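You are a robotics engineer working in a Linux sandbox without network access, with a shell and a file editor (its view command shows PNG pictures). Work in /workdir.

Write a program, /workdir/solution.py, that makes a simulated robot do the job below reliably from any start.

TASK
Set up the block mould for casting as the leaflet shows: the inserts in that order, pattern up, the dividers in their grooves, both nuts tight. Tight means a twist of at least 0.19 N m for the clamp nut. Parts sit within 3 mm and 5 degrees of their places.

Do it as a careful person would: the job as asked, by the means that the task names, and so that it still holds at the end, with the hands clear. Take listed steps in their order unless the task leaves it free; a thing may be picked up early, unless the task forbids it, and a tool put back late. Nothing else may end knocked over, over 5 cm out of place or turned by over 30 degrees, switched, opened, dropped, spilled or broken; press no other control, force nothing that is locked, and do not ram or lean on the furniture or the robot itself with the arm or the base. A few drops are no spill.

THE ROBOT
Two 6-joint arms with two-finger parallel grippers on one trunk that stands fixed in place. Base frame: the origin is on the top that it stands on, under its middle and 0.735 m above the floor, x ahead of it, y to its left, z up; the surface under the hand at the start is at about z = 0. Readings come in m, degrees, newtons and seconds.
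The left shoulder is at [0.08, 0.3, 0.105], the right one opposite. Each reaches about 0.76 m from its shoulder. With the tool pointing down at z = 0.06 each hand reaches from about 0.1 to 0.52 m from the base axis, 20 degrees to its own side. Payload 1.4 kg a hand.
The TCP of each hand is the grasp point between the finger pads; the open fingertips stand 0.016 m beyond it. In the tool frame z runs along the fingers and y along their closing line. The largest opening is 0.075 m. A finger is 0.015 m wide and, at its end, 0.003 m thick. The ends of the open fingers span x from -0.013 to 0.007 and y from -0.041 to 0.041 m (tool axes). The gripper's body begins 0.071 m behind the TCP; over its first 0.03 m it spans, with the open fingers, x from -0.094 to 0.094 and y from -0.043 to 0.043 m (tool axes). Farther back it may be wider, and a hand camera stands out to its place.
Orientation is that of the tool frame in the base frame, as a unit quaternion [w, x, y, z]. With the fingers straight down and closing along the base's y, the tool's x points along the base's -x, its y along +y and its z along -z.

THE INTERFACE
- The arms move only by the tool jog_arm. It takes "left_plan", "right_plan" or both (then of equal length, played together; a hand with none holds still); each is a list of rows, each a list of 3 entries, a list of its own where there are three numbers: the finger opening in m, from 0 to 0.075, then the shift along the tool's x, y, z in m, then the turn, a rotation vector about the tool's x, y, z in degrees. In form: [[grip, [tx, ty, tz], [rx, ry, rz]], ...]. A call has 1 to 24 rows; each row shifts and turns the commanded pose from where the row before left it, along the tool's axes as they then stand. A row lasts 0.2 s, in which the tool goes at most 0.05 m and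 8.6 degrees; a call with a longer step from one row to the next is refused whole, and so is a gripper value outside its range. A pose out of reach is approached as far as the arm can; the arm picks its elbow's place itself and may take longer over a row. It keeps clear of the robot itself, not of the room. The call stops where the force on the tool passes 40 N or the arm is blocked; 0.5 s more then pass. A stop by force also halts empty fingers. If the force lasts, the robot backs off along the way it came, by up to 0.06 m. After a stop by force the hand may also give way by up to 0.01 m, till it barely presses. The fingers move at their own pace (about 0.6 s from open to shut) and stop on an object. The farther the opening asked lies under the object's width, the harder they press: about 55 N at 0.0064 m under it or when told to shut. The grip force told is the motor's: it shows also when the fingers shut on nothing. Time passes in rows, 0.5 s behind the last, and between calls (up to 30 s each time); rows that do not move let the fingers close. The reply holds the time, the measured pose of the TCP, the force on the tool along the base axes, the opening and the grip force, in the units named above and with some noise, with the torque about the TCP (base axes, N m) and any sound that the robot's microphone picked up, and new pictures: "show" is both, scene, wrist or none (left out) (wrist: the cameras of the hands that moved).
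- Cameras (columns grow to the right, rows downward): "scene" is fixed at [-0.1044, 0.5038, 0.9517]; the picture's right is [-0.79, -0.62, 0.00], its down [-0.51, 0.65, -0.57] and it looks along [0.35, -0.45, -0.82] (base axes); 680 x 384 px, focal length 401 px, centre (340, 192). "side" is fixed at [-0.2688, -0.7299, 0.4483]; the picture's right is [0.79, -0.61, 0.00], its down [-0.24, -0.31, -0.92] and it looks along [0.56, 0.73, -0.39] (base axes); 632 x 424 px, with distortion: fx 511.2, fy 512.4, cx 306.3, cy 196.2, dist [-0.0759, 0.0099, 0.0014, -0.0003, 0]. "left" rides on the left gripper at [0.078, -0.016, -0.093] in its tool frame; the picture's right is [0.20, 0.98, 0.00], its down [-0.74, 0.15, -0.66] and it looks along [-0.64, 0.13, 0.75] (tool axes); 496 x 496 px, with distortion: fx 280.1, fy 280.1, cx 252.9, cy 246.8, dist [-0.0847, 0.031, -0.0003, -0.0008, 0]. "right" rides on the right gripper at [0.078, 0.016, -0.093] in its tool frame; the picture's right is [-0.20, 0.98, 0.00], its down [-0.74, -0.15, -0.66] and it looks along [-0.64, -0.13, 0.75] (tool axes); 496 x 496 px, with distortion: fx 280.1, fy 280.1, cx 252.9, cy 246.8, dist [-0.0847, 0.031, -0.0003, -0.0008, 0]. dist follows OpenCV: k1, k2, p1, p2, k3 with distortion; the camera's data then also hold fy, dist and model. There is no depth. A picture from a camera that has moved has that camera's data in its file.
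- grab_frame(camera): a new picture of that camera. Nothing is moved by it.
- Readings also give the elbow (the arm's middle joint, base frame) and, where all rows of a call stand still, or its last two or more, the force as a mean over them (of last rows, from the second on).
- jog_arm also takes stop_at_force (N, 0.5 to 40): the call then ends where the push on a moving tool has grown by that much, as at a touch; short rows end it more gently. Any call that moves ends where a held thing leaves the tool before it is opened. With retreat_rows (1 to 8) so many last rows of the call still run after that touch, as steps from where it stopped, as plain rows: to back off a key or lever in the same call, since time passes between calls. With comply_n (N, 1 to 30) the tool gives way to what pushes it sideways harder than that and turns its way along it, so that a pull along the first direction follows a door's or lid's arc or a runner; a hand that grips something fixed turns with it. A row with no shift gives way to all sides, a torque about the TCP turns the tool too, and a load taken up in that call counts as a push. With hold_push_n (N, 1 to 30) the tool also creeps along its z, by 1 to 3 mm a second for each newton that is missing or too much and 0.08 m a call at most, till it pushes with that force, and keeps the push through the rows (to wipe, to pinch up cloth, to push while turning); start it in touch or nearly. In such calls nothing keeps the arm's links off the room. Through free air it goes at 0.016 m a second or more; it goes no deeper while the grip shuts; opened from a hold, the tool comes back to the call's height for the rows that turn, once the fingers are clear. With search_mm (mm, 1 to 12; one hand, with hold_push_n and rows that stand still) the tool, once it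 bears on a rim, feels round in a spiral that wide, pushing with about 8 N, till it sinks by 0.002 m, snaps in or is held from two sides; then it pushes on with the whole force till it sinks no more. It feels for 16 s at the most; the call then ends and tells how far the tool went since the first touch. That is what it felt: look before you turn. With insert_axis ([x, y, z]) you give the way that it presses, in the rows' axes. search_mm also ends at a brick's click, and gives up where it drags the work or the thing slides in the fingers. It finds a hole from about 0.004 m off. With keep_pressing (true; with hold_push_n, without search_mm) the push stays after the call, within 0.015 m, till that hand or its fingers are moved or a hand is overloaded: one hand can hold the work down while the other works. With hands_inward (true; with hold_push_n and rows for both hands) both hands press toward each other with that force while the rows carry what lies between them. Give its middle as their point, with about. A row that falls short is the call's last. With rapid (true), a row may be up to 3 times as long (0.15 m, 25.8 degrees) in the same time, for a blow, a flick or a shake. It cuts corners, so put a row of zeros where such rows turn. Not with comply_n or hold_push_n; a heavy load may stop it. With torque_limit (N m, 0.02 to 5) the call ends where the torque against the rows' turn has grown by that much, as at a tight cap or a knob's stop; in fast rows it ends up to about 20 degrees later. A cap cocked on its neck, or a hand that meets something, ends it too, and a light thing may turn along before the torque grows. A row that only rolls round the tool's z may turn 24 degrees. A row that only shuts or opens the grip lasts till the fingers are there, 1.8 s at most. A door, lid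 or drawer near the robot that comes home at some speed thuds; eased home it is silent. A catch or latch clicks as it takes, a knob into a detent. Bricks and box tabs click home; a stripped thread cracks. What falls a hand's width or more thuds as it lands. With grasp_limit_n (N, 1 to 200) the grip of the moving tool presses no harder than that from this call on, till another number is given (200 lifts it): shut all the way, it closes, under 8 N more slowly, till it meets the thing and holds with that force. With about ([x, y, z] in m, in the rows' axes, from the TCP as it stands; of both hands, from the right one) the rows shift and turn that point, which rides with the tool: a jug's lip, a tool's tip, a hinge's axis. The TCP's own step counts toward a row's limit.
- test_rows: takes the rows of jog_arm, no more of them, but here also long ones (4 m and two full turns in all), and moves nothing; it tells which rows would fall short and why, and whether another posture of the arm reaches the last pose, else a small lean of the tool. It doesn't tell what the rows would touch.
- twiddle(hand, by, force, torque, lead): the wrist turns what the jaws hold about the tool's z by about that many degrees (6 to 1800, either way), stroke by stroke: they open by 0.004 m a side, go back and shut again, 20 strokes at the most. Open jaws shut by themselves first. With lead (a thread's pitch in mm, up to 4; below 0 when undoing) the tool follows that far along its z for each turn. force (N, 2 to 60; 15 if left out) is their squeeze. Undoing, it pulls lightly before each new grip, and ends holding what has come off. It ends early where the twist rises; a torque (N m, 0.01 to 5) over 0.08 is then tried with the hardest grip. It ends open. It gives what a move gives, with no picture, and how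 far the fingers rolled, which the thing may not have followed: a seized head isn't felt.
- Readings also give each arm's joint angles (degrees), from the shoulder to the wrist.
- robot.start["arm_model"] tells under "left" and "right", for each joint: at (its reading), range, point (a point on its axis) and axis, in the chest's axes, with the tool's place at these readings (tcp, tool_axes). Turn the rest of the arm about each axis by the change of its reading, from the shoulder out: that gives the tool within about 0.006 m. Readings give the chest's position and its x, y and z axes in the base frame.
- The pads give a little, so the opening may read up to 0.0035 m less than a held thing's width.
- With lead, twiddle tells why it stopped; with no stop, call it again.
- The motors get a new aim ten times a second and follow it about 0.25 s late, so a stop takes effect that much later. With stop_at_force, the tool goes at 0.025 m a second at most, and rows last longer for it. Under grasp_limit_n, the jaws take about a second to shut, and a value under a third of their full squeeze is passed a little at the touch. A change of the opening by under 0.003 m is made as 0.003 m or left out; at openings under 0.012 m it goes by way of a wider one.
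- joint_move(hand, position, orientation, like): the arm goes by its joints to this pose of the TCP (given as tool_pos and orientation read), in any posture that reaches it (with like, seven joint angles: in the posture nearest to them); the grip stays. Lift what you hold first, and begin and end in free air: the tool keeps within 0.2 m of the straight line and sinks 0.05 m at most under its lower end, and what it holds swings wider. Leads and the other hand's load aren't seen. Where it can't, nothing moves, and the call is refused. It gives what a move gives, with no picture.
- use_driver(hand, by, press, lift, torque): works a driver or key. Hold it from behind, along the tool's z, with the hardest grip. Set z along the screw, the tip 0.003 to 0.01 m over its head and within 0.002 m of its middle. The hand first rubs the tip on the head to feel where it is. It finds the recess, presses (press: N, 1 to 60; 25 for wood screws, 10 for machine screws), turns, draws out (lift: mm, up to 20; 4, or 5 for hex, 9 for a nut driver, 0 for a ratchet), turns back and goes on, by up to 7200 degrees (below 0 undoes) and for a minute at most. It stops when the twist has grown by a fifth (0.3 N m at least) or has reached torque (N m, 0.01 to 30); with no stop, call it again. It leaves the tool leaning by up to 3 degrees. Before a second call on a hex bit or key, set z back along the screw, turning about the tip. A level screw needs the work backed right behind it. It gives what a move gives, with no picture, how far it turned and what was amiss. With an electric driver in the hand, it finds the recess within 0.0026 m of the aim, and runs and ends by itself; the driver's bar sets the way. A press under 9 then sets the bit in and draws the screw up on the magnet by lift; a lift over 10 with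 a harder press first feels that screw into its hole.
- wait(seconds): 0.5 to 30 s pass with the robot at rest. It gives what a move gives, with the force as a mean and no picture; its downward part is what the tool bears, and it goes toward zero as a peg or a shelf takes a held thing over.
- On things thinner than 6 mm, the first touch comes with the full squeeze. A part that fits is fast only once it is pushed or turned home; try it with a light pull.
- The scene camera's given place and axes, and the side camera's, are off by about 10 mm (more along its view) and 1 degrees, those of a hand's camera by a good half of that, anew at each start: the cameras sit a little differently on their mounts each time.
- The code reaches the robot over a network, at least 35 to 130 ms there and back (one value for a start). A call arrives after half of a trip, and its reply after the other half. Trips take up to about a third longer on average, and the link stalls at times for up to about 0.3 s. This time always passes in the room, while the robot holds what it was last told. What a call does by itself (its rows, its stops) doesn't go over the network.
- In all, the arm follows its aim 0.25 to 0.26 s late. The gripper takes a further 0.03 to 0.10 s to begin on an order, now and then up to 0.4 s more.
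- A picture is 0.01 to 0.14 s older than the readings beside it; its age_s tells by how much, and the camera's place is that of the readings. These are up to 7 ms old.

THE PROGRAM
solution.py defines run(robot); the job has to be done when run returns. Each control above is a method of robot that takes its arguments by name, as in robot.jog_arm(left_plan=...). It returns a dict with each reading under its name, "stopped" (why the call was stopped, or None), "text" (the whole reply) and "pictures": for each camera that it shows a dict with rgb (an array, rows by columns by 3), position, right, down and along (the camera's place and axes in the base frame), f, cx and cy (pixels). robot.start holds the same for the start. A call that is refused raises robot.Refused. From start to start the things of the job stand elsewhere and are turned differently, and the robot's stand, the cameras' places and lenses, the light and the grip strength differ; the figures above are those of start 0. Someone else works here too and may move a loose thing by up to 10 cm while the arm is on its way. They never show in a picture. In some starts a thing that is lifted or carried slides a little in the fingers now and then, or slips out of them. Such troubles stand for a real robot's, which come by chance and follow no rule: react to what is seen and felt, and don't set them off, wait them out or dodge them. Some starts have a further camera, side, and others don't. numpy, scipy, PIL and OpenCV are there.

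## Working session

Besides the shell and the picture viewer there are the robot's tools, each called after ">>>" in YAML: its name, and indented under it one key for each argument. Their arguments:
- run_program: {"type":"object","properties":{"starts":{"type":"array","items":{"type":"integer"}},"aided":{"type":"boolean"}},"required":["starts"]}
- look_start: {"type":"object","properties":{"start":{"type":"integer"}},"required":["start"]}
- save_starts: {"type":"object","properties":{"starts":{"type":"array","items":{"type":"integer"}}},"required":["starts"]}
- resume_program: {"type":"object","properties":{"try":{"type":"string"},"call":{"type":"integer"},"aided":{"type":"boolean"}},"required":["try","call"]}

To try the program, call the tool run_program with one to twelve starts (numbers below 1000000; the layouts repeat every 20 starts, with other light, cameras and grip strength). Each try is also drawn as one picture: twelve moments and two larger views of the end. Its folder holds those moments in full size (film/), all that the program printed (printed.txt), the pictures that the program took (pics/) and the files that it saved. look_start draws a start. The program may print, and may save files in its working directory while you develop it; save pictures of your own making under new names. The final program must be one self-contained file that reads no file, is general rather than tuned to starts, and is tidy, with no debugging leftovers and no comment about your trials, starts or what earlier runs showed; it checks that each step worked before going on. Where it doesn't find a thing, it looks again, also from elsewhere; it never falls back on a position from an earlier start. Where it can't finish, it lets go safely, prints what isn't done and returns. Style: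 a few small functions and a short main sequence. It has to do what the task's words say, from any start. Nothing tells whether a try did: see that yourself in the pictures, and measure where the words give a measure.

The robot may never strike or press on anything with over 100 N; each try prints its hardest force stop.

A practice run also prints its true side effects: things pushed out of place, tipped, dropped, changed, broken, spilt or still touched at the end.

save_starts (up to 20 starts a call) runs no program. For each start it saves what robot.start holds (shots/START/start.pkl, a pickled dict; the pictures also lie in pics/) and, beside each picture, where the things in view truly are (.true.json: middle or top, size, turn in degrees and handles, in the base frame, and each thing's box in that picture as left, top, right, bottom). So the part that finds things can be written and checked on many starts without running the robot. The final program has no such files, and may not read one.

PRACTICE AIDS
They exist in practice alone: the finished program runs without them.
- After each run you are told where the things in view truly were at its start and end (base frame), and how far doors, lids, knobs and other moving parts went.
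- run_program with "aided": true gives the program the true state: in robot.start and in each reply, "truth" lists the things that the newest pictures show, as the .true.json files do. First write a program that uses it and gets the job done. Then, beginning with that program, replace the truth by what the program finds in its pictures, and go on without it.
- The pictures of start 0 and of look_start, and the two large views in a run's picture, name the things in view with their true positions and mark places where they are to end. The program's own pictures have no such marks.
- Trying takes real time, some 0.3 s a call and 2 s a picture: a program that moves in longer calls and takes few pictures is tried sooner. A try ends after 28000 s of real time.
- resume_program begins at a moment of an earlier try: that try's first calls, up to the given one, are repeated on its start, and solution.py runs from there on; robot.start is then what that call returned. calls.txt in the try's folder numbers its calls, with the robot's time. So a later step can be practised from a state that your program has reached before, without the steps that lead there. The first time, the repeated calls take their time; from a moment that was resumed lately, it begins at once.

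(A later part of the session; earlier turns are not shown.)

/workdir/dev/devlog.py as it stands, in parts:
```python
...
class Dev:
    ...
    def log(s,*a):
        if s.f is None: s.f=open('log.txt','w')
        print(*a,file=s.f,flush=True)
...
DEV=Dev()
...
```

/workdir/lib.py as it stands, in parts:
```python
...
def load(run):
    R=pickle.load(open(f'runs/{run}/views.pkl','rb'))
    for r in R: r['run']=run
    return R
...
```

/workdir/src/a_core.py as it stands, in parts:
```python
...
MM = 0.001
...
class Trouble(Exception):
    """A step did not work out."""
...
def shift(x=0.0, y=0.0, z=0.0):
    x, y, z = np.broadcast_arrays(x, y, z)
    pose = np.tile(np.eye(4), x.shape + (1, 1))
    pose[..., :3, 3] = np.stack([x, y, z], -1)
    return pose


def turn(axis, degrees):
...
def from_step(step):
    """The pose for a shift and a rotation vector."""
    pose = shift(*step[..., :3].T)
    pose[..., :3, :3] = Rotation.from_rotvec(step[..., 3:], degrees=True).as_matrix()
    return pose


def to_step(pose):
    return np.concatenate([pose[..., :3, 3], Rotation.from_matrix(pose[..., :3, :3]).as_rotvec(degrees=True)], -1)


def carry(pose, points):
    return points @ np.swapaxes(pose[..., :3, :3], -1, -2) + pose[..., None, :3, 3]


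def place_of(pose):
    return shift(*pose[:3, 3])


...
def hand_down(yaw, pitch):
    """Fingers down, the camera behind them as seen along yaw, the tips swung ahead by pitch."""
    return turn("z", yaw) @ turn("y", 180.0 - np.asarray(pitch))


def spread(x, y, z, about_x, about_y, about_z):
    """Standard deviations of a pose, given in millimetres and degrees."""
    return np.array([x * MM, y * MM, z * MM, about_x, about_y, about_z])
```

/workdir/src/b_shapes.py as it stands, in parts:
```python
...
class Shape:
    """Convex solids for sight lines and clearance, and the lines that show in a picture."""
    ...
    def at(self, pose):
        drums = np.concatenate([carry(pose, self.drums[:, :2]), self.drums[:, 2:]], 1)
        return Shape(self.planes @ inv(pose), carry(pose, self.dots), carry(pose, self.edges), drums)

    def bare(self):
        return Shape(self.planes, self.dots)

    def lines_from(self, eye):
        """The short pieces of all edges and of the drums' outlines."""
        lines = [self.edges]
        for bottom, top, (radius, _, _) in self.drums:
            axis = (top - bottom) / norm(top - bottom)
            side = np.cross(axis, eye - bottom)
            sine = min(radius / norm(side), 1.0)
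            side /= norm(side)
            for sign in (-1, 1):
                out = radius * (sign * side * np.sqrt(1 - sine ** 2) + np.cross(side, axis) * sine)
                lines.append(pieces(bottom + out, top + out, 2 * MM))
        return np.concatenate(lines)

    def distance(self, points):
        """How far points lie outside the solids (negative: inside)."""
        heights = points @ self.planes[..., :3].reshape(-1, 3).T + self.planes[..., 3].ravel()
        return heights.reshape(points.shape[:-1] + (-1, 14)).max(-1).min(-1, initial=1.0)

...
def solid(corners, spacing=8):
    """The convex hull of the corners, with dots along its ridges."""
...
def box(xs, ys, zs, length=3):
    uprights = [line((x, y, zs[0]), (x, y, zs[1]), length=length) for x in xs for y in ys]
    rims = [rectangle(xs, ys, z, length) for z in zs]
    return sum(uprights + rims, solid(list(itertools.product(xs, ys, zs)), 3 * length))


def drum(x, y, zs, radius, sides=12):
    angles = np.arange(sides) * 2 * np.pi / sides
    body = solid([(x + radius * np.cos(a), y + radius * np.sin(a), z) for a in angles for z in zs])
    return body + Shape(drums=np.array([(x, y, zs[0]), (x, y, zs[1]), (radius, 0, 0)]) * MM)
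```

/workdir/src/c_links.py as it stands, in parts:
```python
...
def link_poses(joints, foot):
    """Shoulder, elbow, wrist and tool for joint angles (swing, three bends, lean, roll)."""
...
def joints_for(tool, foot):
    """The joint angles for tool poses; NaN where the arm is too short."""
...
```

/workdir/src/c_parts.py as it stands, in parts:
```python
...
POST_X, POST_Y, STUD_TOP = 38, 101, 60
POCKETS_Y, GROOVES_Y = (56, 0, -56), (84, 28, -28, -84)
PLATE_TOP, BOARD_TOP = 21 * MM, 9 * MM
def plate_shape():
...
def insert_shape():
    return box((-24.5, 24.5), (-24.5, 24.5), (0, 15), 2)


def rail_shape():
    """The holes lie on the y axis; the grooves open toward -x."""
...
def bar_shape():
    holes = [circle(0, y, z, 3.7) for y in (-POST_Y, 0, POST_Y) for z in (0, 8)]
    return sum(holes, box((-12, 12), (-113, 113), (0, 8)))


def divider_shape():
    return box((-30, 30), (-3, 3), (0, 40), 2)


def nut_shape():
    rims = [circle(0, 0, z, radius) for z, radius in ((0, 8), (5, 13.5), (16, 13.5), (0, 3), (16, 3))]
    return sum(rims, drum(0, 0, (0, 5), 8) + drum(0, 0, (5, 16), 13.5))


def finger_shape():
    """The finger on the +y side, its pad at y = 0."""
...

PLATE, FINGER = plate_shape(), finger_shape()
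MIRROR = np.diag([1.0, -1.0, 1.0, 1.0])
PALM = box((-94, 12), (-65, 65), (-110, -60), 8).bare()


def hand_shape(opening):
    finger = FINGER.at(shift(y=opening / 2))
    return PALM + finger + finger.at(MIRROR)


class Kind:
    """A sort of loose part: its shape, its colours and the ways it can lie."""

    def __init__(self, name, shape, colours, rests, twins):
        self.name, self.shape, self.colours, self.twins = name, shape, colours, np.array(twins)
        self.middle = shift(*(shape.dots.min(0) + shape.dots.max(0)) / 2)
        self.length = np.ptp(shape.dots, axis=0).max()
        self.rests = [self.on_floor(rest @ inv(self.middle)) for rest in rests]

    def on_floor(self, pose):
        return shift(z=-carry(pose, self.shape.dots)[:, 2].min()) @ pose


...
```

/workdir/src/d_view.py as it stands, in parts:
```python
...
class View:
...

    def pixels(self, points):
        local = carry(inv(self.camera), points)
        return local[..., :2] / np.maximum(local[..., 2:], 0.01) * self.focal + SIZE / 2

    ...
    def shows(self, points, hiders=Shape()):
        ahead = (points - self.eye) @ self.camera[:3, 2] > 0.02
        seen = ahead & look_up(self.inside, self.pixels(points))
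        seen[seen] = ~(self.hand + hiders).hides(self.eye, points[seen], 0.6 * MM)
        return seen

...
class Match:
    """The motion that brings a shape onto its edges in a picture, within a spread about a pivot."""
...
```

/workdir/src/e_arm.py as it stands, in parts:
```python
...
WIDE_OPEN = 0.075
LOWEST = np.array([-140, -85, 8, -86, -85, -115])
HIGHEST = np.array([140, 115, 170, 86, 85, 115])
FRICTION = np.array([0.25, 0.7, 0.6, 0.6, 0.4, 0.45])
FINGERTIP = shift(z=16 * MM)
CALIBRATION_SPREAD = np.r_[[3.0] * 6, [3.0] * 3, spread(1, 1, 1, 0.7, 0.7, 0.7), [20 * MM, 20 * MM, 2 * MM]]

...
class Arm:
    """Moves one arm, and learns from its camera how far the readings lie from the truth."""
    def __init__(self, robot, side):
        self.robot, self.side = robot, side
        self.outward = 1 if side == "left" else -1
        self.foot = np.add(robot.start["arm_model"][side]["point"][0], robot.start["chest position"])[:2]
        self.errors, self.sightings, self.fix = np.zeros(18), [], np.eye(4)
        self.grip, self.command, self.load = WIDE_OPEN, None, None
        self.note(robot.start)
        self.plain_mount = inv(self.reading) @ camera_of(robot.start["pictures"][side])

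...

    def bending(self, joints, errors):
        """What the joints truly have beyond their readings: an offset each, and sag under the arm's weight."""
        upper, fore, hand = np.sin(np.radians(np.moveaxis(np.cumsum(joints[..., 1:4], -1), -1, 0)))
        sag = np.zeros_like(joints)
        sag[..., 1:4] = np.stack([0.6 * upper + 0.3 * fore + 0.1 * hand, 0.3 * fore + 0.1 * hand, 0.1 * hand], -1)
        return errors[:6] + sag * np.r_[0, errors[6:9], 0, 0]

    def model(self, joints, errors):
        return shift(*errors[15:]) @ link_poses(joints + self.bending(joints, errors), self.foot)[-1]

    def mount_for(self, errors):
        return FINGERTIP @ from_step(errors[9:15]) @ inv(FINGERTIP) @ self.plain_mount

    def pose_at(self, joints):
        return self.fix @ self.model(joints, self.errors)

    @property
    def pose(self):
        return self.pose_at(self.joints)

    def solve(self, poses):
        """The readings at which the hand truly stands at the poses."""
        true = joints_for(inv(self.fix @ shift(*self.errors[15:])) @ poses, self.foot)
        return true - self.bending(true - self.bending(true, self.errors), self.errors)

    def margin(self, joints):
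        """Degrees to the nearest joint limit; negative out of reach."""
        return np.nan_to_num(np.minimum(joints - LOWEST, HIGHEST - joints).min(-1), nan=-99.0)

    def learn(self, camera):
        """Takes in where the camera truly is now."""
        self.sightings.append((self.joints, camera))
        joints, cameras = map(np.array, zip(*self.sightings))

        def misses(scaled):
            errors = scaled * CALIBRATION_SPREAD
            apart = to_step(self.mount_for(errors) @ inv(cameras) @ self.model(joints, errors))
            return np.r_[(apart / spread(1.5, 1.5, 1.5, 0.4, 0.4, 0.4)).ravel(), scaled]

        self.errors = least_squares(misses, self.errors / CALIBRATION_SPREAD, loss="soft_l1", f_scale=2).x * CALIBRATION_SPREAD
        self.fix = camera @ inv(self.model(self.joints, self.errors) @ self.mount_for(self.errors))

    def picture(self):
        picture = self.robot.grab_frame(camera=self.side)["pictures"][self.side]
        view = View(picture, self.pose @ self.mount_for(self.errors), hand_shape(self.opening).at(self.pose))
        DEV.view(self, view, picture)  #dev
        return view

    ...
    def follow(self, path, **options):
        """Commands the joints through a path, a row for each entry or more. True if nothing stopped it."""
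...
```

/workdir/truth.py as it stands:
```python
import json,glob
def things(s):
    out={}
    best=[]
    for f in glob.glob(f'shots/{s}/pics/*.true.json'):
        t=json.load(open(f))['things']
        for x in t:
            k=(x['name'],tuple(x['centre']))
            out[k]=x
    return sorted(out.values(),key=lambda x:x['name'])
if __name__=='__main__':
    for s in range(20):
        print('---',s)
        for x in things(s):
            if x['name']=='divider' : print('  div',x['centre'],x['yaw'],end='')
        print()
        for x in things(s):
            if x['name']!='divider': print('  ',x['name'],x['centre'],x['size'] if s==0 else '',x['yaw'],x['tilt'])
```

View /workdir/v/a.png

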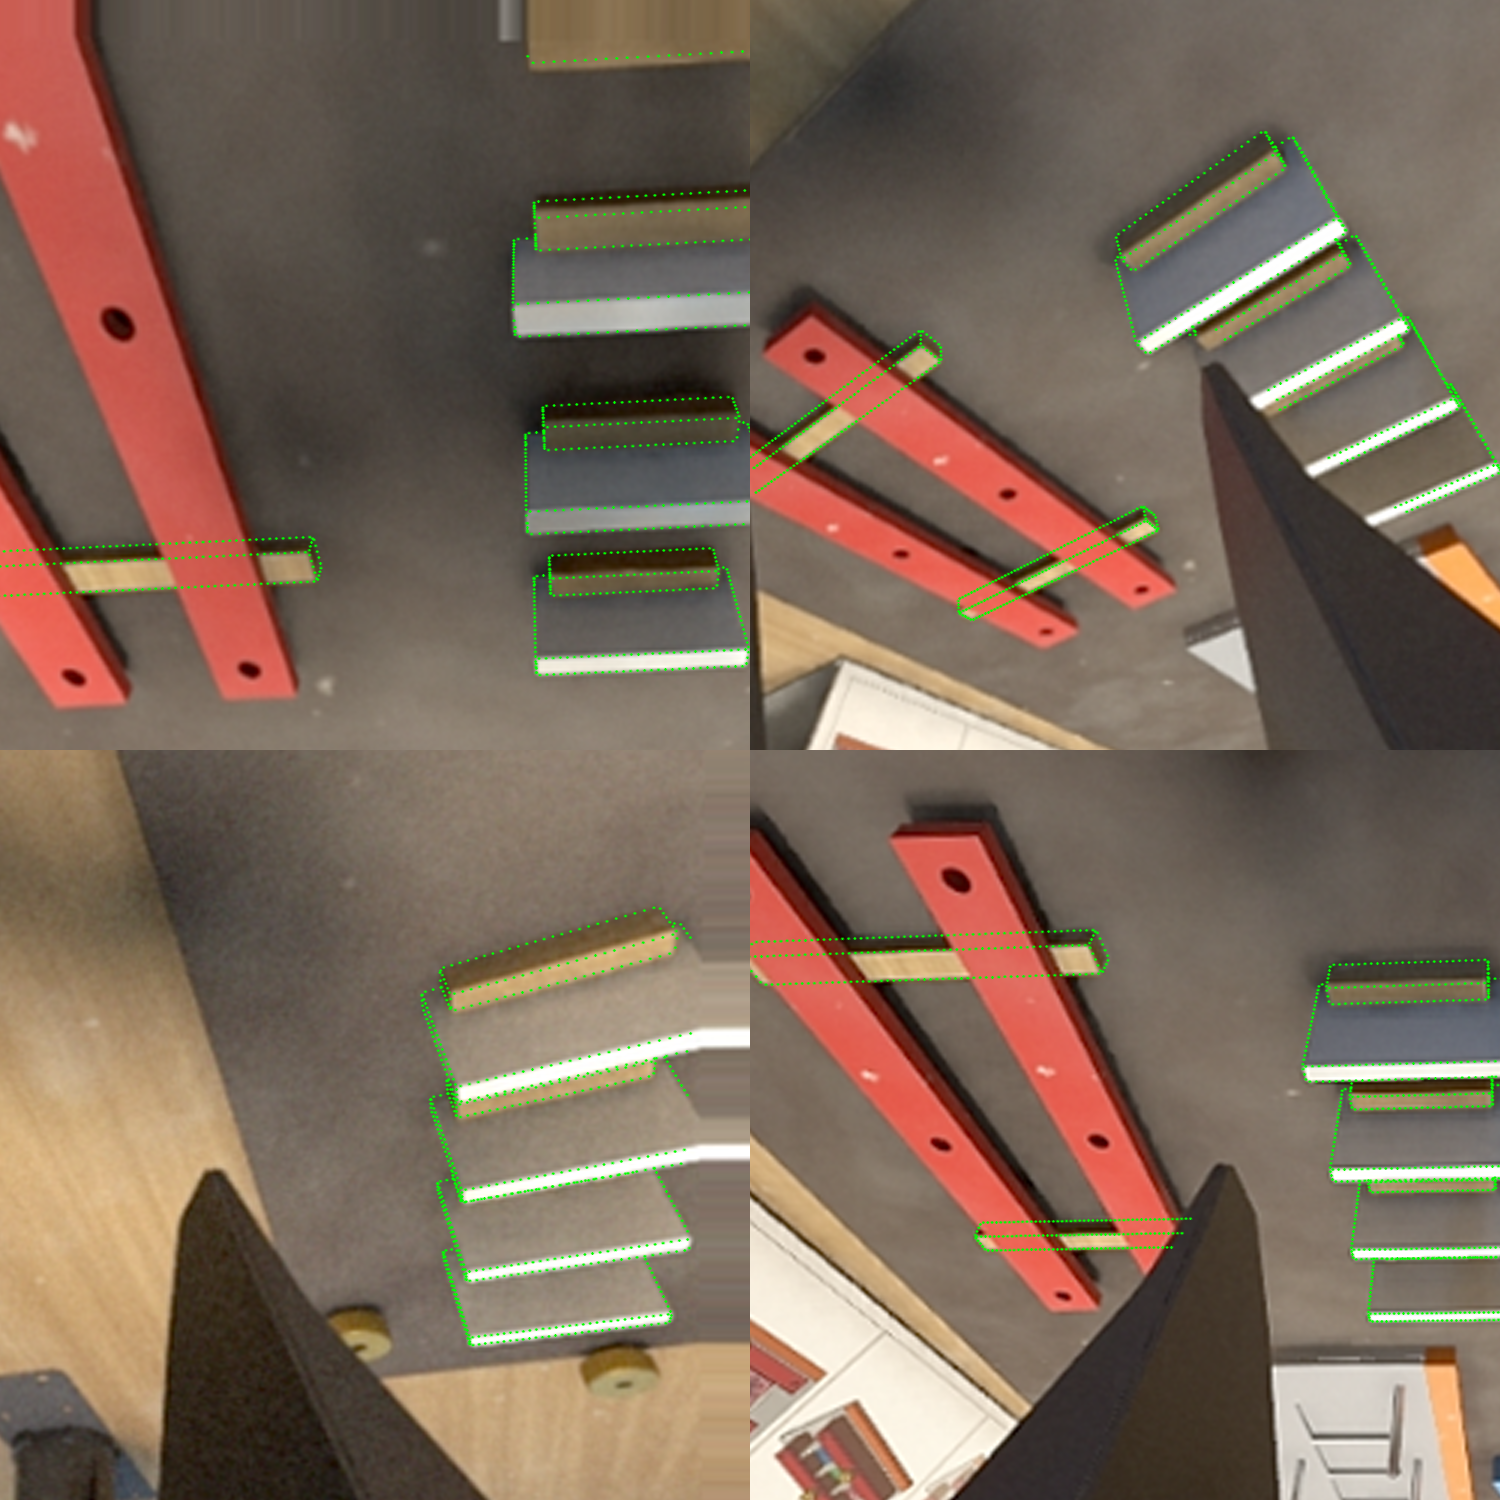

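View /workdir/start0/pics/000_side.png

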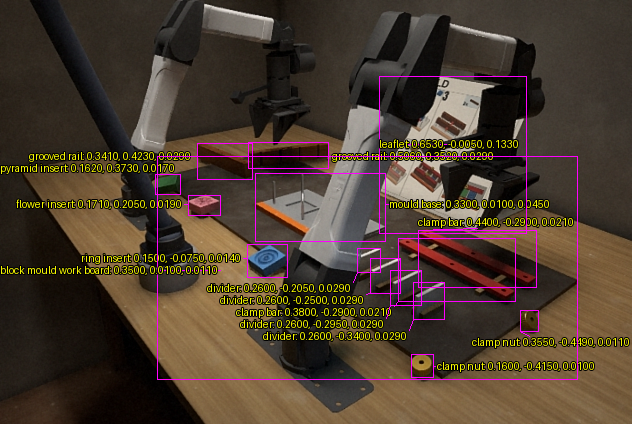

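```bash
cd /workdir; python3 - <<'E'
s=open('src/c_parts.py').read()
s=s.replace('''PLATE, FINGER = plate_shape(), finger_shape()
MIRROR = np.diag([1.0, -1.0, 1.0, 1.0])
PALM = box((-94, 12), (-65, 65), (-110, -60), 8).bare()
''','''def board_shape():
    """The work board round the plate, with the dividers' rack and the battens for the bars."""
    rack = [box((-95, -45), (y + side - 3, y + side + 3), (-12, 0), 4) for y in RACK_Y for side in (-7, 7)]
    battens = [box((25, 135), (y - 5, y + 5), (-12, -4), 5) for y in (-370, -230)]
    return sum(rack + battens, box((-160, 200), (-450, 450), (-21, -12), 10))


PLATE, BOARD, FINGER = plate_shape(), board_shape(), finger_shape()
MIRROR = np.diag([1.0, -1.0, 1.0, 1.0])
PALM = box((-94, 12), (-65, 65), (-110, -60), 8).bare()
WRIST = box((-80, -8), (-36, 36), (-200, -110), 10).bare()
CAMERA_BODY = box((-20, 20), (-20, 20), (-25, 2), 5).bare()
''')
s=s.replace('''POCKETS_Y, GROOVES_Y = (56, 0, -56), (84, 28, -28, -84)''','''POCKETS_Y, GROOVES_Y, RACK_Y = (56, 0, -56), (84, 28, -28, -84), (-215, -260, -305, -350)''')
s=s[:s.index('class Kind:')]+'''def grasps(spots, yaws, depth, pitches=(-30, -20, -10, 0, 7, 14, 21, 28, 35, 42)):
    """Hand poses in a part's frame with the fingertips down to a height, and what speaks against each."""
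    table = np.array([(*spot, yaw, pitch) for spot in spots for yaw in yaws for pitch in pitches], float)
    x, y, yaw, pitch = table.T
    tips = shift(x * MM, y * MM, (depth + 5 * np.abs(np.sin(np.radians(pitch)))) * MM)
    return tips @ hand_down(yaw, pitch) @ shift(0.75 * MM, 0, -16 * MM), np.hypot(x, y) / 30 + ((pitch - 3) / 20) ** 2


class Kind:
    """A sort of loose part: its shape and colours, how it can lie, how it is held and how far it sinks in."""

    def __init__(self, name, shape, colours, rests, twins, holds, width, sink):
        self.name, self.shape, self.colours, self.twins = name, shape, colours, np.array(twins)
        (self.grasps, self.awkward), self.width, self.sink = holds, width * MM, sink * MM
        self.middle = shift(*(shape.dots.min(0) + shape.dots.max(0)) / 2)
        self.length = np.ptp(shape.dots, axis=0).max()
        self.rests = [self.on_floor(rest @ inv(self.middle)) for rest in rests]

    def on_floor(self, pose):
        return shift(z=-carry(pose, self.shape.dots)[:, 2].min()) @ pose


# Colours are polygons over log(red / green) and log(blue / green).
PINK = [(0.3, 0.3), (0.85, 0.3), (0.85, -0.05), (0.7, -0.25), (0.3, -0.03)]
GREEN = [(-1.2, -0.15), (-0.2, -0.15), (-0.12, -1.6), (-1.2, -1.6)]
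BLUE = [(-1.2, 0.1), (-0.3, 0.1), (-0.25, 0.8), (-1.2, 0.8)]
BROWN = [(0.37, -0.3), (0.8, -0.4), (1.2, -0.9), (1.2, -1.9), (0.6, -1.9), (0.42, -0.8)]
RED = [(0.75, 0.0), (2.5, 0.2), (2.5, -0.9), (1.3, -0.8), (0.8, -0.3)]
BRASS = [(-0.1, -0.3), (0.06, -0.33), (0.28, -0.68), (0.42, -1.1), (0.55, -1.9), (0.1, -1.9)]
STEEL = [(-0.3, 0.4), (-0.1, 0.4), (0.1, -0.02), (0.06, -0.15), (-0.1, -0.1)]

UPRIGHT, HALF_TURN, QUARTERS, ALL_ROUND = np.eye(4), turn("z", 180), (0, 90, 180, 270), range(0, 360, 15)
ALONG = (-60, -42, -14, 0, 14, 42, 60)
INSERTS = [Kind(name + " insert", insert_shape(), colours, [UPRIGHT], turn("z", QUARTERS),
                grasps([(0, 0)], QUARTERS, 6), width=49, sink=4)
           for name, colours in (("flower", PINK), ("pyramid", GREEN), ("ring", BLUE))]
RAIL = Kind("rail", rail_shape(), BROWN, [UPRIGHT], [UPRIGHT],
            grasps([(-2, y) for y in ALONG], (90, 270), 21), width=22, sink=STUD_TOP)
DIVIDER = Kind("divider", divider_shape(), None, [UPRIGHT], [UPRIGHT, HALF_TURN],
               grasps([(0, 0)], (0, 180), 27), width=6, sink=40)
BAR = Kind("clamp bar", bar_shape(), RED, [UPRIGHT], [UPRIGHT, HALF_TURN],
           grasps([(0, y) for y in ALONG], (90, 270), 1), width=24, sink=STUD_TOP - 40)
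NUT = Kind("nut", nut_shape(), BRASS, turn("y", [0, 44, 90]), turn("z", ALL_ROUND),
           grasps([(0, 0)], ALL_ROUND, 5), width=26.5, sink=STUD_TOP - 48)
'''
open('src/c_parts.py','w').write(s)

s=open('src/e_arm.py').read()
a=s.index('    def bending(');b=s.index('    def margin(')
s=s[:a]+'''    def model(self, joints, errors):
        """The true pose of the hand, given the errors of the joints (6), the camera's mount (6) and the foot (3)."""
        return shift(*errors[12:]) @ link_poses(joints + errors[:6], self.foot)[-1]

    def mount_for(self, errors):
        return FINGERTIP @ from_step(errors[6:12]) @ inv(FINGERTIP) @ self.plain_mount

    def pose_at(self, joints):
        return self.fix @ self.model(joints, self.errors)

    @property
    def pose(self):
        return self.pose_at(self.joints)

    def solve(self, poses):
        """The readings at which the hand truly stands at the poses."""
        return joints_for(inv(self.fix @ shift(*self.errors[12:])) @ poses, self.foot) - self.errors[:6]

    def body(self, opening):
        return (hand_shape(opening) + WRIST + CAMERA_BODY.at(self.plain_mount)).bare()

'''+s[b:]
s=s.replace("np.r_[[3.0] * 6, [3.0] * 3, spread(1, 1, 1, 0.7, 0.7, 0.7), [20 * MM, 20 * MM, 2 * MM]]","np.r_[[3.0] * 6, spread(0.3, 0.3, 0.3, 0.3, 0.3, 0.3), 15 * MM, 15 * MM, 5 * MM]")
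s=s.replace("np.zeros(18), [], np.eye(4)","np.zeros(15), [], np.eye(4)")
s=s.replace("self.grip, self.command, self.load = WIDE_OPEN, None, None","self.grip, self.command, self.lag, self.grey = WIDE_OPEN, None, np.zeros(6), np.array([0.03, -0.06])")
s=s.replace("hand_shape(self.opening).at(self.pose))\n","hand_shape(self.opening).at(self.pose), self.grey)\n")
s=s.replace('''        joints, cameras = map(np.array, zip(*self.sightings))
''','''        joints, cameras = map(np.array, zip(*self.sightings[-40:] + self.sightings[:8]))
''')
s=s.replace('''    def picture(self):''','''    def find_mount(self):
        """Tells from the fingers' outline where the camera sits on the hand."""
        view = self.picture()
        fingers, view.hand = Shape(edges=view.hand.edges), Shape()
        match = Match(view, fingers, self.pose @ FINGERTIP, spread(4, 4, 4, 0.6, 0.6, 0.6))
        DEV.log("mount", self.side, match.share, match.step * match.spread * U)  #dev
        if match.share > 0.85:
            self.plain_mount = inv(match.motion @ self.pose) @ view.camera
        return match.share > 0.85

    def picture(self):''')
s+='''
    def set_grip(self, opening, **options):
        self.grip = opening
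        self.follow([self.joints if self.command is None else self.command], **options)

    def line_to(self, pose, step=10 * MM):
        """Joint readings along the straight way to a pose."""
        way = to_step(inv(self.pose) @ pose)
        shares = np.linspace(0, 1, int(max(norm(way[:3]) / step, norm(way[3:]) / 5)) + 2)[1:]
        path = self.solve(self.pose @ from_step(shares[:, None] * way))
        if (self.margin(path) < -2).any():
            raise Trouble("a pose is out of reach")
        return path

    def glide(self, pose, step=10 * MM, **options):
        """Goes straight to a pose, leading each joint by its friction."""
        path = self.line_to(pose, step)
        lead = 0.8 * FRICTION * np.clip((path[-1] - self.joints) / 0.3, -1, 1)
        return self.follow(path + self.lag + lead, **options)

    def miss(self, pose, points):
        """How far points fixed to the hand lie from where they would with the hand at the pose."""
        return norm(carry(pose, points) - carry(self.pose, points), axis=1).max()

    def settle(self, pose, points, tolerance, tries=3):
        """Brings the hand to a near pose with a dying tremble, which takes the friction out of the joints."""
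        for _ in range(tries):
            if self.miss(pose, points) < tolerance:
                break
            goal = self.line_to(pose)[-1]
            self.follow(goal + self.lag + TREMBLE)
            self.lag = np.clip(self.lag + 0.7 * (goal - self.joints), -3, 3)
            DEV.log("   settle", round(self.miss(pose, points) * 1e3, 2), to_step(inv(place_of(pose)) @ self.pose @ inv(pose) @ place_of(pose)) * U, "lag", self.lag)  #dev
'''
s=s.replace("FINGERTIP = shift","TREMBLE = np.repeat([1.9, -1.7, 1.5, -1.3, 1.1, -0.9, 0.7, -0.5, 0], 2)[:-1, None] * FRICTION * [1, 1, -1, 1, 1, 1]\nFINGERTIP = shift")
open('src/e_arm.py','w').write(s)
E
cat > src/f_cell.py <<'E'


# ---------------------------------------------------------------- the workplace

class Part:
    def __init__(self, kind, pose, fit=0.0):
        self.kind, self.pose, self.fit, self.placed = kind, pose, fit, False

    @property
    def shape(self):
        return self.kind.shape.at(self.pose)

    @property
    def middle(self):
        return (self.pose @ self.kind.middle)[:3, 3]


class Cell:
    """The two arms and all that is known of the things before them."""

    def __init__(self, robot):
        self.arms = [Arm(robot, side) for side in ("left", "right")]
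        self.plate, self.parts = None, []

    def fixture(self):
        return (PLATE + BOARD).at(self.plate)

    def others(self, without=None):
        return sum((part.shape.bare() for part in self.parts if part is not without), Shape())

    def furniture(self):
        """The table, the robot's mast and feet, and the space behind the board where the leaflet stands."""
        shape = box((-300, 1000), (-900, 1100), (-50, 0), 500).bare() + drum(0, 0, (0, 300), 55).bare()
        for arm in self.arms:
            shape += drum(*arm.foot / MM, (0, 130), 45).bare()
        if self.plate is not None:
            corners = [(x, y, z) for x, z in ((222, -21), (345, 260), (500, 260), (500, -21)) for y in (-310, 230)]
            shape += solid(corners, 100).at(self.plate)
        return shape

    def obstacles(self, without=None):
        known = Shape() if self.plate is None else self.fixture().bare() + self.others(without)
        return self.furniture() + known

    def look(self, arm, held=None):
        """A picture; where it shows the plate well, the arm learns from it."""
        view = arm.picture()
        if self.plate is None or view.shows(carry(self.plate, PLATE.dots)).mean() < 0.3:
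            return view
        sure = len(arm.sightings) >= 3
        pivot, doubt = (arm.pose, spread(3, 3, 3, 1, 1, 1)) if sure else (view.camera, spread(8, 8, 8, 3, 3, 3))
        match = Match(view, self.fixture(), pivot, doubt, self.others())
        DEV.match(view, "fixture", match, self.fixture().at(match.motion), self.others())  #dev
        if match.share > 0.55 and match.count > 80 and match.doubt[:3].max() < 1.5 * MM:
            view.move(inv(match.motion))
            arm.learn(view.camera)
        return view


def gap(shape, poses, obstacles):
    """The least distance between a shape at any of the poses and the obstacles."""
    least = 1.0
    reach = norm(shape.dots, axis=1).max() + 0.03
    for pose in np.reshape(poses, (-1, 4, 4)):
        near = obstacles.near(pose[:3, 3], reach)
        least = min(least, near.distance(carry(pose, shape.dots)).min(), shape.distance(carry(inv(pose), near.dots)).min(initial=1))
    return least


# ---------------------------------------------------------------- travelling

def raised(arm, joints, body, height):
    """The joints for the hand lifted till all of it is above a height; it leans back where it has to."""
    pose = arm.pose_at(joints)
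    swing = place_of(pose) @ turn("z", joints[0])
    leaned = swing @ turn("y", -np.arange(0, 45, 3)) @ inv(swing) @ pose
    rise = np.maximum(height - carry(leaned, body.dots)[..., 2].min(1), 0)
    options = arm.solve(shift(z=rise) @ leaned)
    return next((option for option in options if arm.margin(option) > 0), joints)


def travel(cell, arm, goal, held=None):
    """Moves to the joints, over the things on the board where the direct way is not clear."""
    body = arm.body(max(arm.grip, arm.opening))
    if held:
        body += held.shape.bare().at(inv(arm.pose))
    obstacles, ways = cell.obstacles(held), []
    for height, drawn_in in ((-1, 0), (0.075, 0), (0.1, 0), (0.13, 0), (0.13, 25), (0.2, 25)):
        ends = [raised(arm, joints, body, height) for joints in (arm.joints, goal)]
        middle = np.clip(np.mean(ends, 0) + np.multiply(drawn_in, [0, -1, 0.6, 0, 0, 0]), LOWEST, HIGHEST)
        count = int(np.abs(ends[1] - ends[0]).max() / 5) + 2
        path = np.r_[np.linspace(ends[0], middle, count), np.linspace(middle, ends[1], count)[1:]]
        ways.append((gap(body, arm.pose_at(path), obstacles), ends, middle))
        if ways[-1][0] > 14 * MM:
            break
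    clearance, ends, middle = max(ways, key=lambda way: way[0])
    DEV.log("  travel", arm.side, len(ways), "clear %.0f" % (clearance * 1e3), goal)  #dev
    carried = inv(arm.pose) @ held.pose if held else None
    done = clearance > 2 * MM
    done = done and (np.allclose(ends[0], arm.joints, atol=0.1) or arm.glide(arm.pose_at(ends[0]), 20 * MM))
    done = done and arm.follow([middle + arm.lag, ends[1] + arm.lag])
    done = done and (np.allclose(ends[1], goal, atol=0.1) or arm.glide(arm.pose_at(goal), 15 * MM))
    if held:
        held.pose = arm.pose @ carried
    if not done:
        raise Trouble("the way is not clear")


def around(arm, swing, reach, height, yaw, pitch):
    """A hand pose by its bearing (outward is positive) and distance from the arm's foot."""
    return shift(*arm.foot) @ turn("z", swing * arm.outward) @ shift(reach, 0, height) @ hand_down(yaw * arm.outward, pitch)


def park(cell, arm):
    arm.fix = np.eye(4)
    travel(cell, arm, arm.solve(around(arm, 50, 0.25, 0.2, 0, 15)))


def viewpoints(cell, arm, point, distance, yaws=(0, 30, -30, 60, -60, 90, -90)):
    """Reachable joints, the best first, from which the camera has a point in the free half of its picture."""
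    bearing = np.degrees(np.arctan2(*(point[:2] - arm.foot)[::-1]))
    body, obstacles = arm.body(WIDE_OPEN), cell.obstacles()
    for pitch, ahead in ((5, 22), (15, 22), (25, 25), (35, 28)):
        for yaw in yaws:
            hand = hand_down(bearing + yaw, pitch)
            eye = point - distance * (hand @ turn("y", -ahead))[:3, 2]
            pose = shift(*eye) @ hand @ inv(place_of(arm.plain_mount))
            if arm.margin(arm.solve(pose)) > 0 and gap(body, pose, obstacles) > 20 * MM:
                yield arm.solve(pose)
E
python3 - <<'E'
s=open('/workdir/src/b_shapes.py').read()
s=s.replace('''    def lines_from(''','''    def near(self, point, reach):
        heights = self.planes[..., :3] @ point + self.planes[..., 3]
        return Shape(self.planes[heights.max(-1) < reach], self.dots[norm(self.dots - point, axis=1) < reach])

    def lines_from(''')
open('/workdir/src/b_shapes.py','w').write(s)
s=open('/workdir/src/d_view.py').read()
s=s.replace('''    def pixels(self''','''    def move(self, motion):
        self.camera, self.hand = motion @ self.camera, self.hand.at(motion)

    def pixels(self''')
open('/workdir/src/d_view.py','w').write(s)
E
cat > tplan.py <<'E'
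from lib import *
from truth import things
KN={'flower insert':INSERTS[0],'pyramid insert':INSERTS[1],'ring insert':INSERTS[2],'grooved rail':RAIL,'clamp bar':BAR,'clamp nut':NUT,'divider':DIVIDER}
def truth_cell(s,tr=None):
    class Rb: start=pickle.load(open('shots/%d/start.pkl'%s,'rb'))
    c=Cell(Rb);tr=tr or things(s)
    b=[t for t in tr if t['name']=='mould base'][0]['centre'];c.plate=shift(b[0],b[1],PLATE_TOP)
    for t in tr:
        if t['name'] in KN:
            k=KN[t['name']];c.parts.append(Part(k,shift(*t['centre'])@turn('z',t['yaw']+(-90 if k is RAIL else 90))@(turn('y',t['tilt']) if k is NUT else np.eye(4))@inv(k.middle)))
    return c
def goals(c):
    P=c.plate;m=lambda x,y,z:P@shift(x*MM,y*MM,z*MM)
    return [(k,m(0,y,-4)) for k,y in zip(INSERTS,POCKETS_Y)]+[(RAIL,m(38,0,0)),(RAIL,m(-38,0,0)@HALF_TURN)]+[(DIVIDER,m(0,y,0)) for y in GROOVES_Y]+[(BAR,m(x,0,40)) for x in(38,-38)]+[(NUT,m(x,0,48)) for x in(38,-38)]
if __name__=='__main__':
  for s in range(20):
    c=truth_cell(s);o=[]
    for k,G in goals(c):
        r=[]
        for p in [p for p in c.parts if p.kind is k]:
            best=None
            for A in c.arms:
                ok=(A.margin(A.solve(p.pose@k.grasps))>3)&(A.margin(A.solve(shift(z=.03)@p.pose@k.grasps))>0)
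                T=G@k.twins[:,None]@k.grasps
                ok=ok&(A.margin(A.solve(T))>3)&(A.margin(A.solve(shift(z=k.sink+.006)@T))>3)
                if ok.any():
                    cst=np.where(ok,k.awkward,99).min()
                    if best is None or cst<best[0]: best=(cst,A.side[0])
            r.append('--' if best is None else '%s%.0f'%(best[1],best[0]))
        o.append(k.name[:3]+':'+','.join(r))
    print(s,round(c.plate[0,3]*100),round(c.plate[1,3]*100),' '.join(o))
E
python3 tplan.py
```

```text
0 33 1 flo:l0 pyr:l0 rin:l0 rai:l0,l0 rai:l0,-- div:r1,r1,r1,r1 div:r0,r0,r0,r0 div:r0,r0,r0,r0 div:r0,r0,r0,r0 cla:r0,r0 cla:r0,r0 nut:r0,r1 nut:r0,r1
1 38 21 flo:l0 pyr:l0 rin:l0 rai:l3,l0 rai:--,l0 div:l0,l0,l0,l1 div:l0,l0,l0,l1 div:l0,l0,l0,l1 div:l0,l0,l0,l1 cla:l1,l3 cla:l1,r3 nut:l0,l3 nut:l0,l3
2 38 1 flo:l0 pyr:l0 rin:l0 rai:l1,l4 rai:l0,-- div:r2,r2,r2,r2 div:r0,r0,r0,r0 div:r0,r0,r0,r0 div:r0,r0,r0,r0 cla:r1,r1 cla:r0,r0 nut:r0,r0 nut:r0,r0
3 33 -4 flo:l0 pyr:l0 rin:l0 rai:l0,l0 rai:l0,l0 div:r0,r0,r0,r0 div:r0,r0,r0,r0 div:r0,r0,r0,r0 div:r0,r0,r0,r0 cla:r0,r0 cla:r0,r0 nut:r0,r0 nut:r0,r0
4 38 -9 flo:r0 pyr:l0 rin:r1 rai:l2,-- rai:l1,l1 div:r0,r0,r0,r0 div:r0,r0,r0,r0 div:r0,r0,r0,r0 div:r0,r0,r0,r0 cla:r0,r0 cla:r0,r0 nut:r0,r1 nut:r0,r1
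5 33 6 flo:l0 pyr:l0 rin:l0 rai:l0,l0 rai:l0,l0 div:l1,r1,r1,r1 div:l1,r1,r1,r1 div:r0,r0,r0,r0 div:r0,r0,r0,r0 cla:r0,r0 cla:r0,r0 nut:l0,r0 nut:l0,r0
6 38 -9 flo:r0 pyr:r0 rin:l2 rai:--,l2 rai:--,-- div:r0,r0,r0,r0 div:r0,r0,r0,r0 div:r0,r0,r0,r0 div:r0,r0,r0,r0 cla:r0,r0 cla:r0,r0 nut:r0,r0 nut:r0,r0
7 33 16 flo:l0 pyr:l0 rin:l0 rai:l0,l0 rai:l0,l0 div:l0,l0,l1,l4 div:l0,l0,l1,l4 div:l0,l0,l1,r2 div:l0,l0,r0,r0 cla:l1,r2 cla:r1,r1 nut:l0,r2 nut:l0,r1
8 33 6 flo:l0 pyr:l0 rin:l0 rai:l0,l0 rai:l0,l0 div:l1,r1,r1,r1 div:l1,r1,r1,r1 div:r0,r0,r0,r0 div:r0,r0,r0,r0 cla:r0,r0 cla:r0,r0 nut:r3,r0 nut:r3,r0
9 38 6 flo:l0 pyr:l0 rin:l0 rai:l0,-- rai:l0,l1 div:l2,r4,r4,r4 div:l2,r2,r2,r2 div:r0,r0,r0,r0 div:r0,r0,r0,r0 cla:r1,r1 cla:r0,r0 nut:r1,r1 nut:r0,r0
10 33 11 flo:l0 pyr:l0 rin:l0 rai:l0,l0 rai:l0,l0 div:l0,l1,l4,-- div:l0,l1,r3,r3 div:l0,l1,r1,r1 div:l0,r0,r0,r0 cla:r1,r1 cla:r0,r0 nut:r1,r1 nut:r0,r0
11 38 -9 flo:l0 pyr:l0 rin:r0 rai:--,-- rai:l1,l1 div:r0,r0,r0,r0 div:r0,r0,r0,r0 div:r0,r0,r0,r0 div:r0,r0,r0,r0 cla:r0,r0 cla:r0,r0 nut:r0,r0 nut:r0,r0
12 38 -4 flo:l0 pyr:l0 rin:l0 rai:l1,-- rai:l0,l1 div:r1,r1,r1,r1 div:r0,r0,r0,r0 div:r0,r0,r0,r0 div:r0,r0,r0,r0 cla:r0,r0 cla:r0,r0 nut:r0,r0 nut:r0,r0
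13 38 6 flo:l0 pyr:l0 rin:l0 rai:l0,-- rai:l0,l1 div:l2,r4,r4,r4 div:l2,r2,r2,r2 div:r0,r0,r0,r0 div:r0,r0,r0,r0 cla:r1,r1 cla:r0,r0 nut:r1,r1 nut:r0,r0
14 33 6 flo:l0 pyr:l0 rin:l0 rai:l2,l0 rai:l0,l0 div:l1,r1,r1,r1 div:l1,r1,r1,r1 div:r0,r0,r0,r0 div:r0,r0,r0,r0 cla:r0,r0 cla:r0,r0 nut:r0,r0 nut:r0,r0
15 38 -4 flo:l0 pyr:l0 rin:r0 rai:l1,l1 rai:l0,-- div:r1,r1,r1,r1 div:r0,r0,r0,r0 div:r0,r0,r0,r0 div:r0,r0,r0,r0 cla:r0,r0 cla:r0,r0 nut:r0,r0 nut:r0,r0
16 38 1 flo:l0 pyr:l0 rin:l0 rai:l1,l4 rai:l0,l0 div:r2,r2,r2,r2 div:r0,r0,r0,r0 div:r0,r0,r0,r0 div:r0,r0,r0,r0 cla:r1,r1 cla:r0,r0 nut:l0,r0 nut:l0,r0
17 38 11 flo:l0 pyr:l0 rin:l0 rai:l0,l0 rai:l0,-- div:l0,l2,--,-- div:l0,l2,r4,r4 div:l0,l2,r2,r2 div:l0,r0,r0,r0 cla:r2,r2 cla:r1,r1 nut:r2,r2 nut:r1,r1
18 38 -4 flo:l0 pyr:l0 rin:r0 rai:l1,r6 rai:l0,l0 div:r1,r1,r1,r1 div:r0,r0,r0,r0 div:r0,r0,r0,r0 div:r0,r0,r0,r0 cla:r0,r0 cla:r0,r0 nut:r0,r0 nut:l0,r0
19 38 -9 flo:l0 pyr:l0 rin:r0 rai:l2,l2 rai:l1,-- div:r0,r0,r0,r0 div:r0,r0,r0,r0 div:r0,r0,r0,r0 div:r0,r0,r0,r0 cla:r0,r0 cla:r0,r0 nut:r0,r0 nut:r0,r0
```

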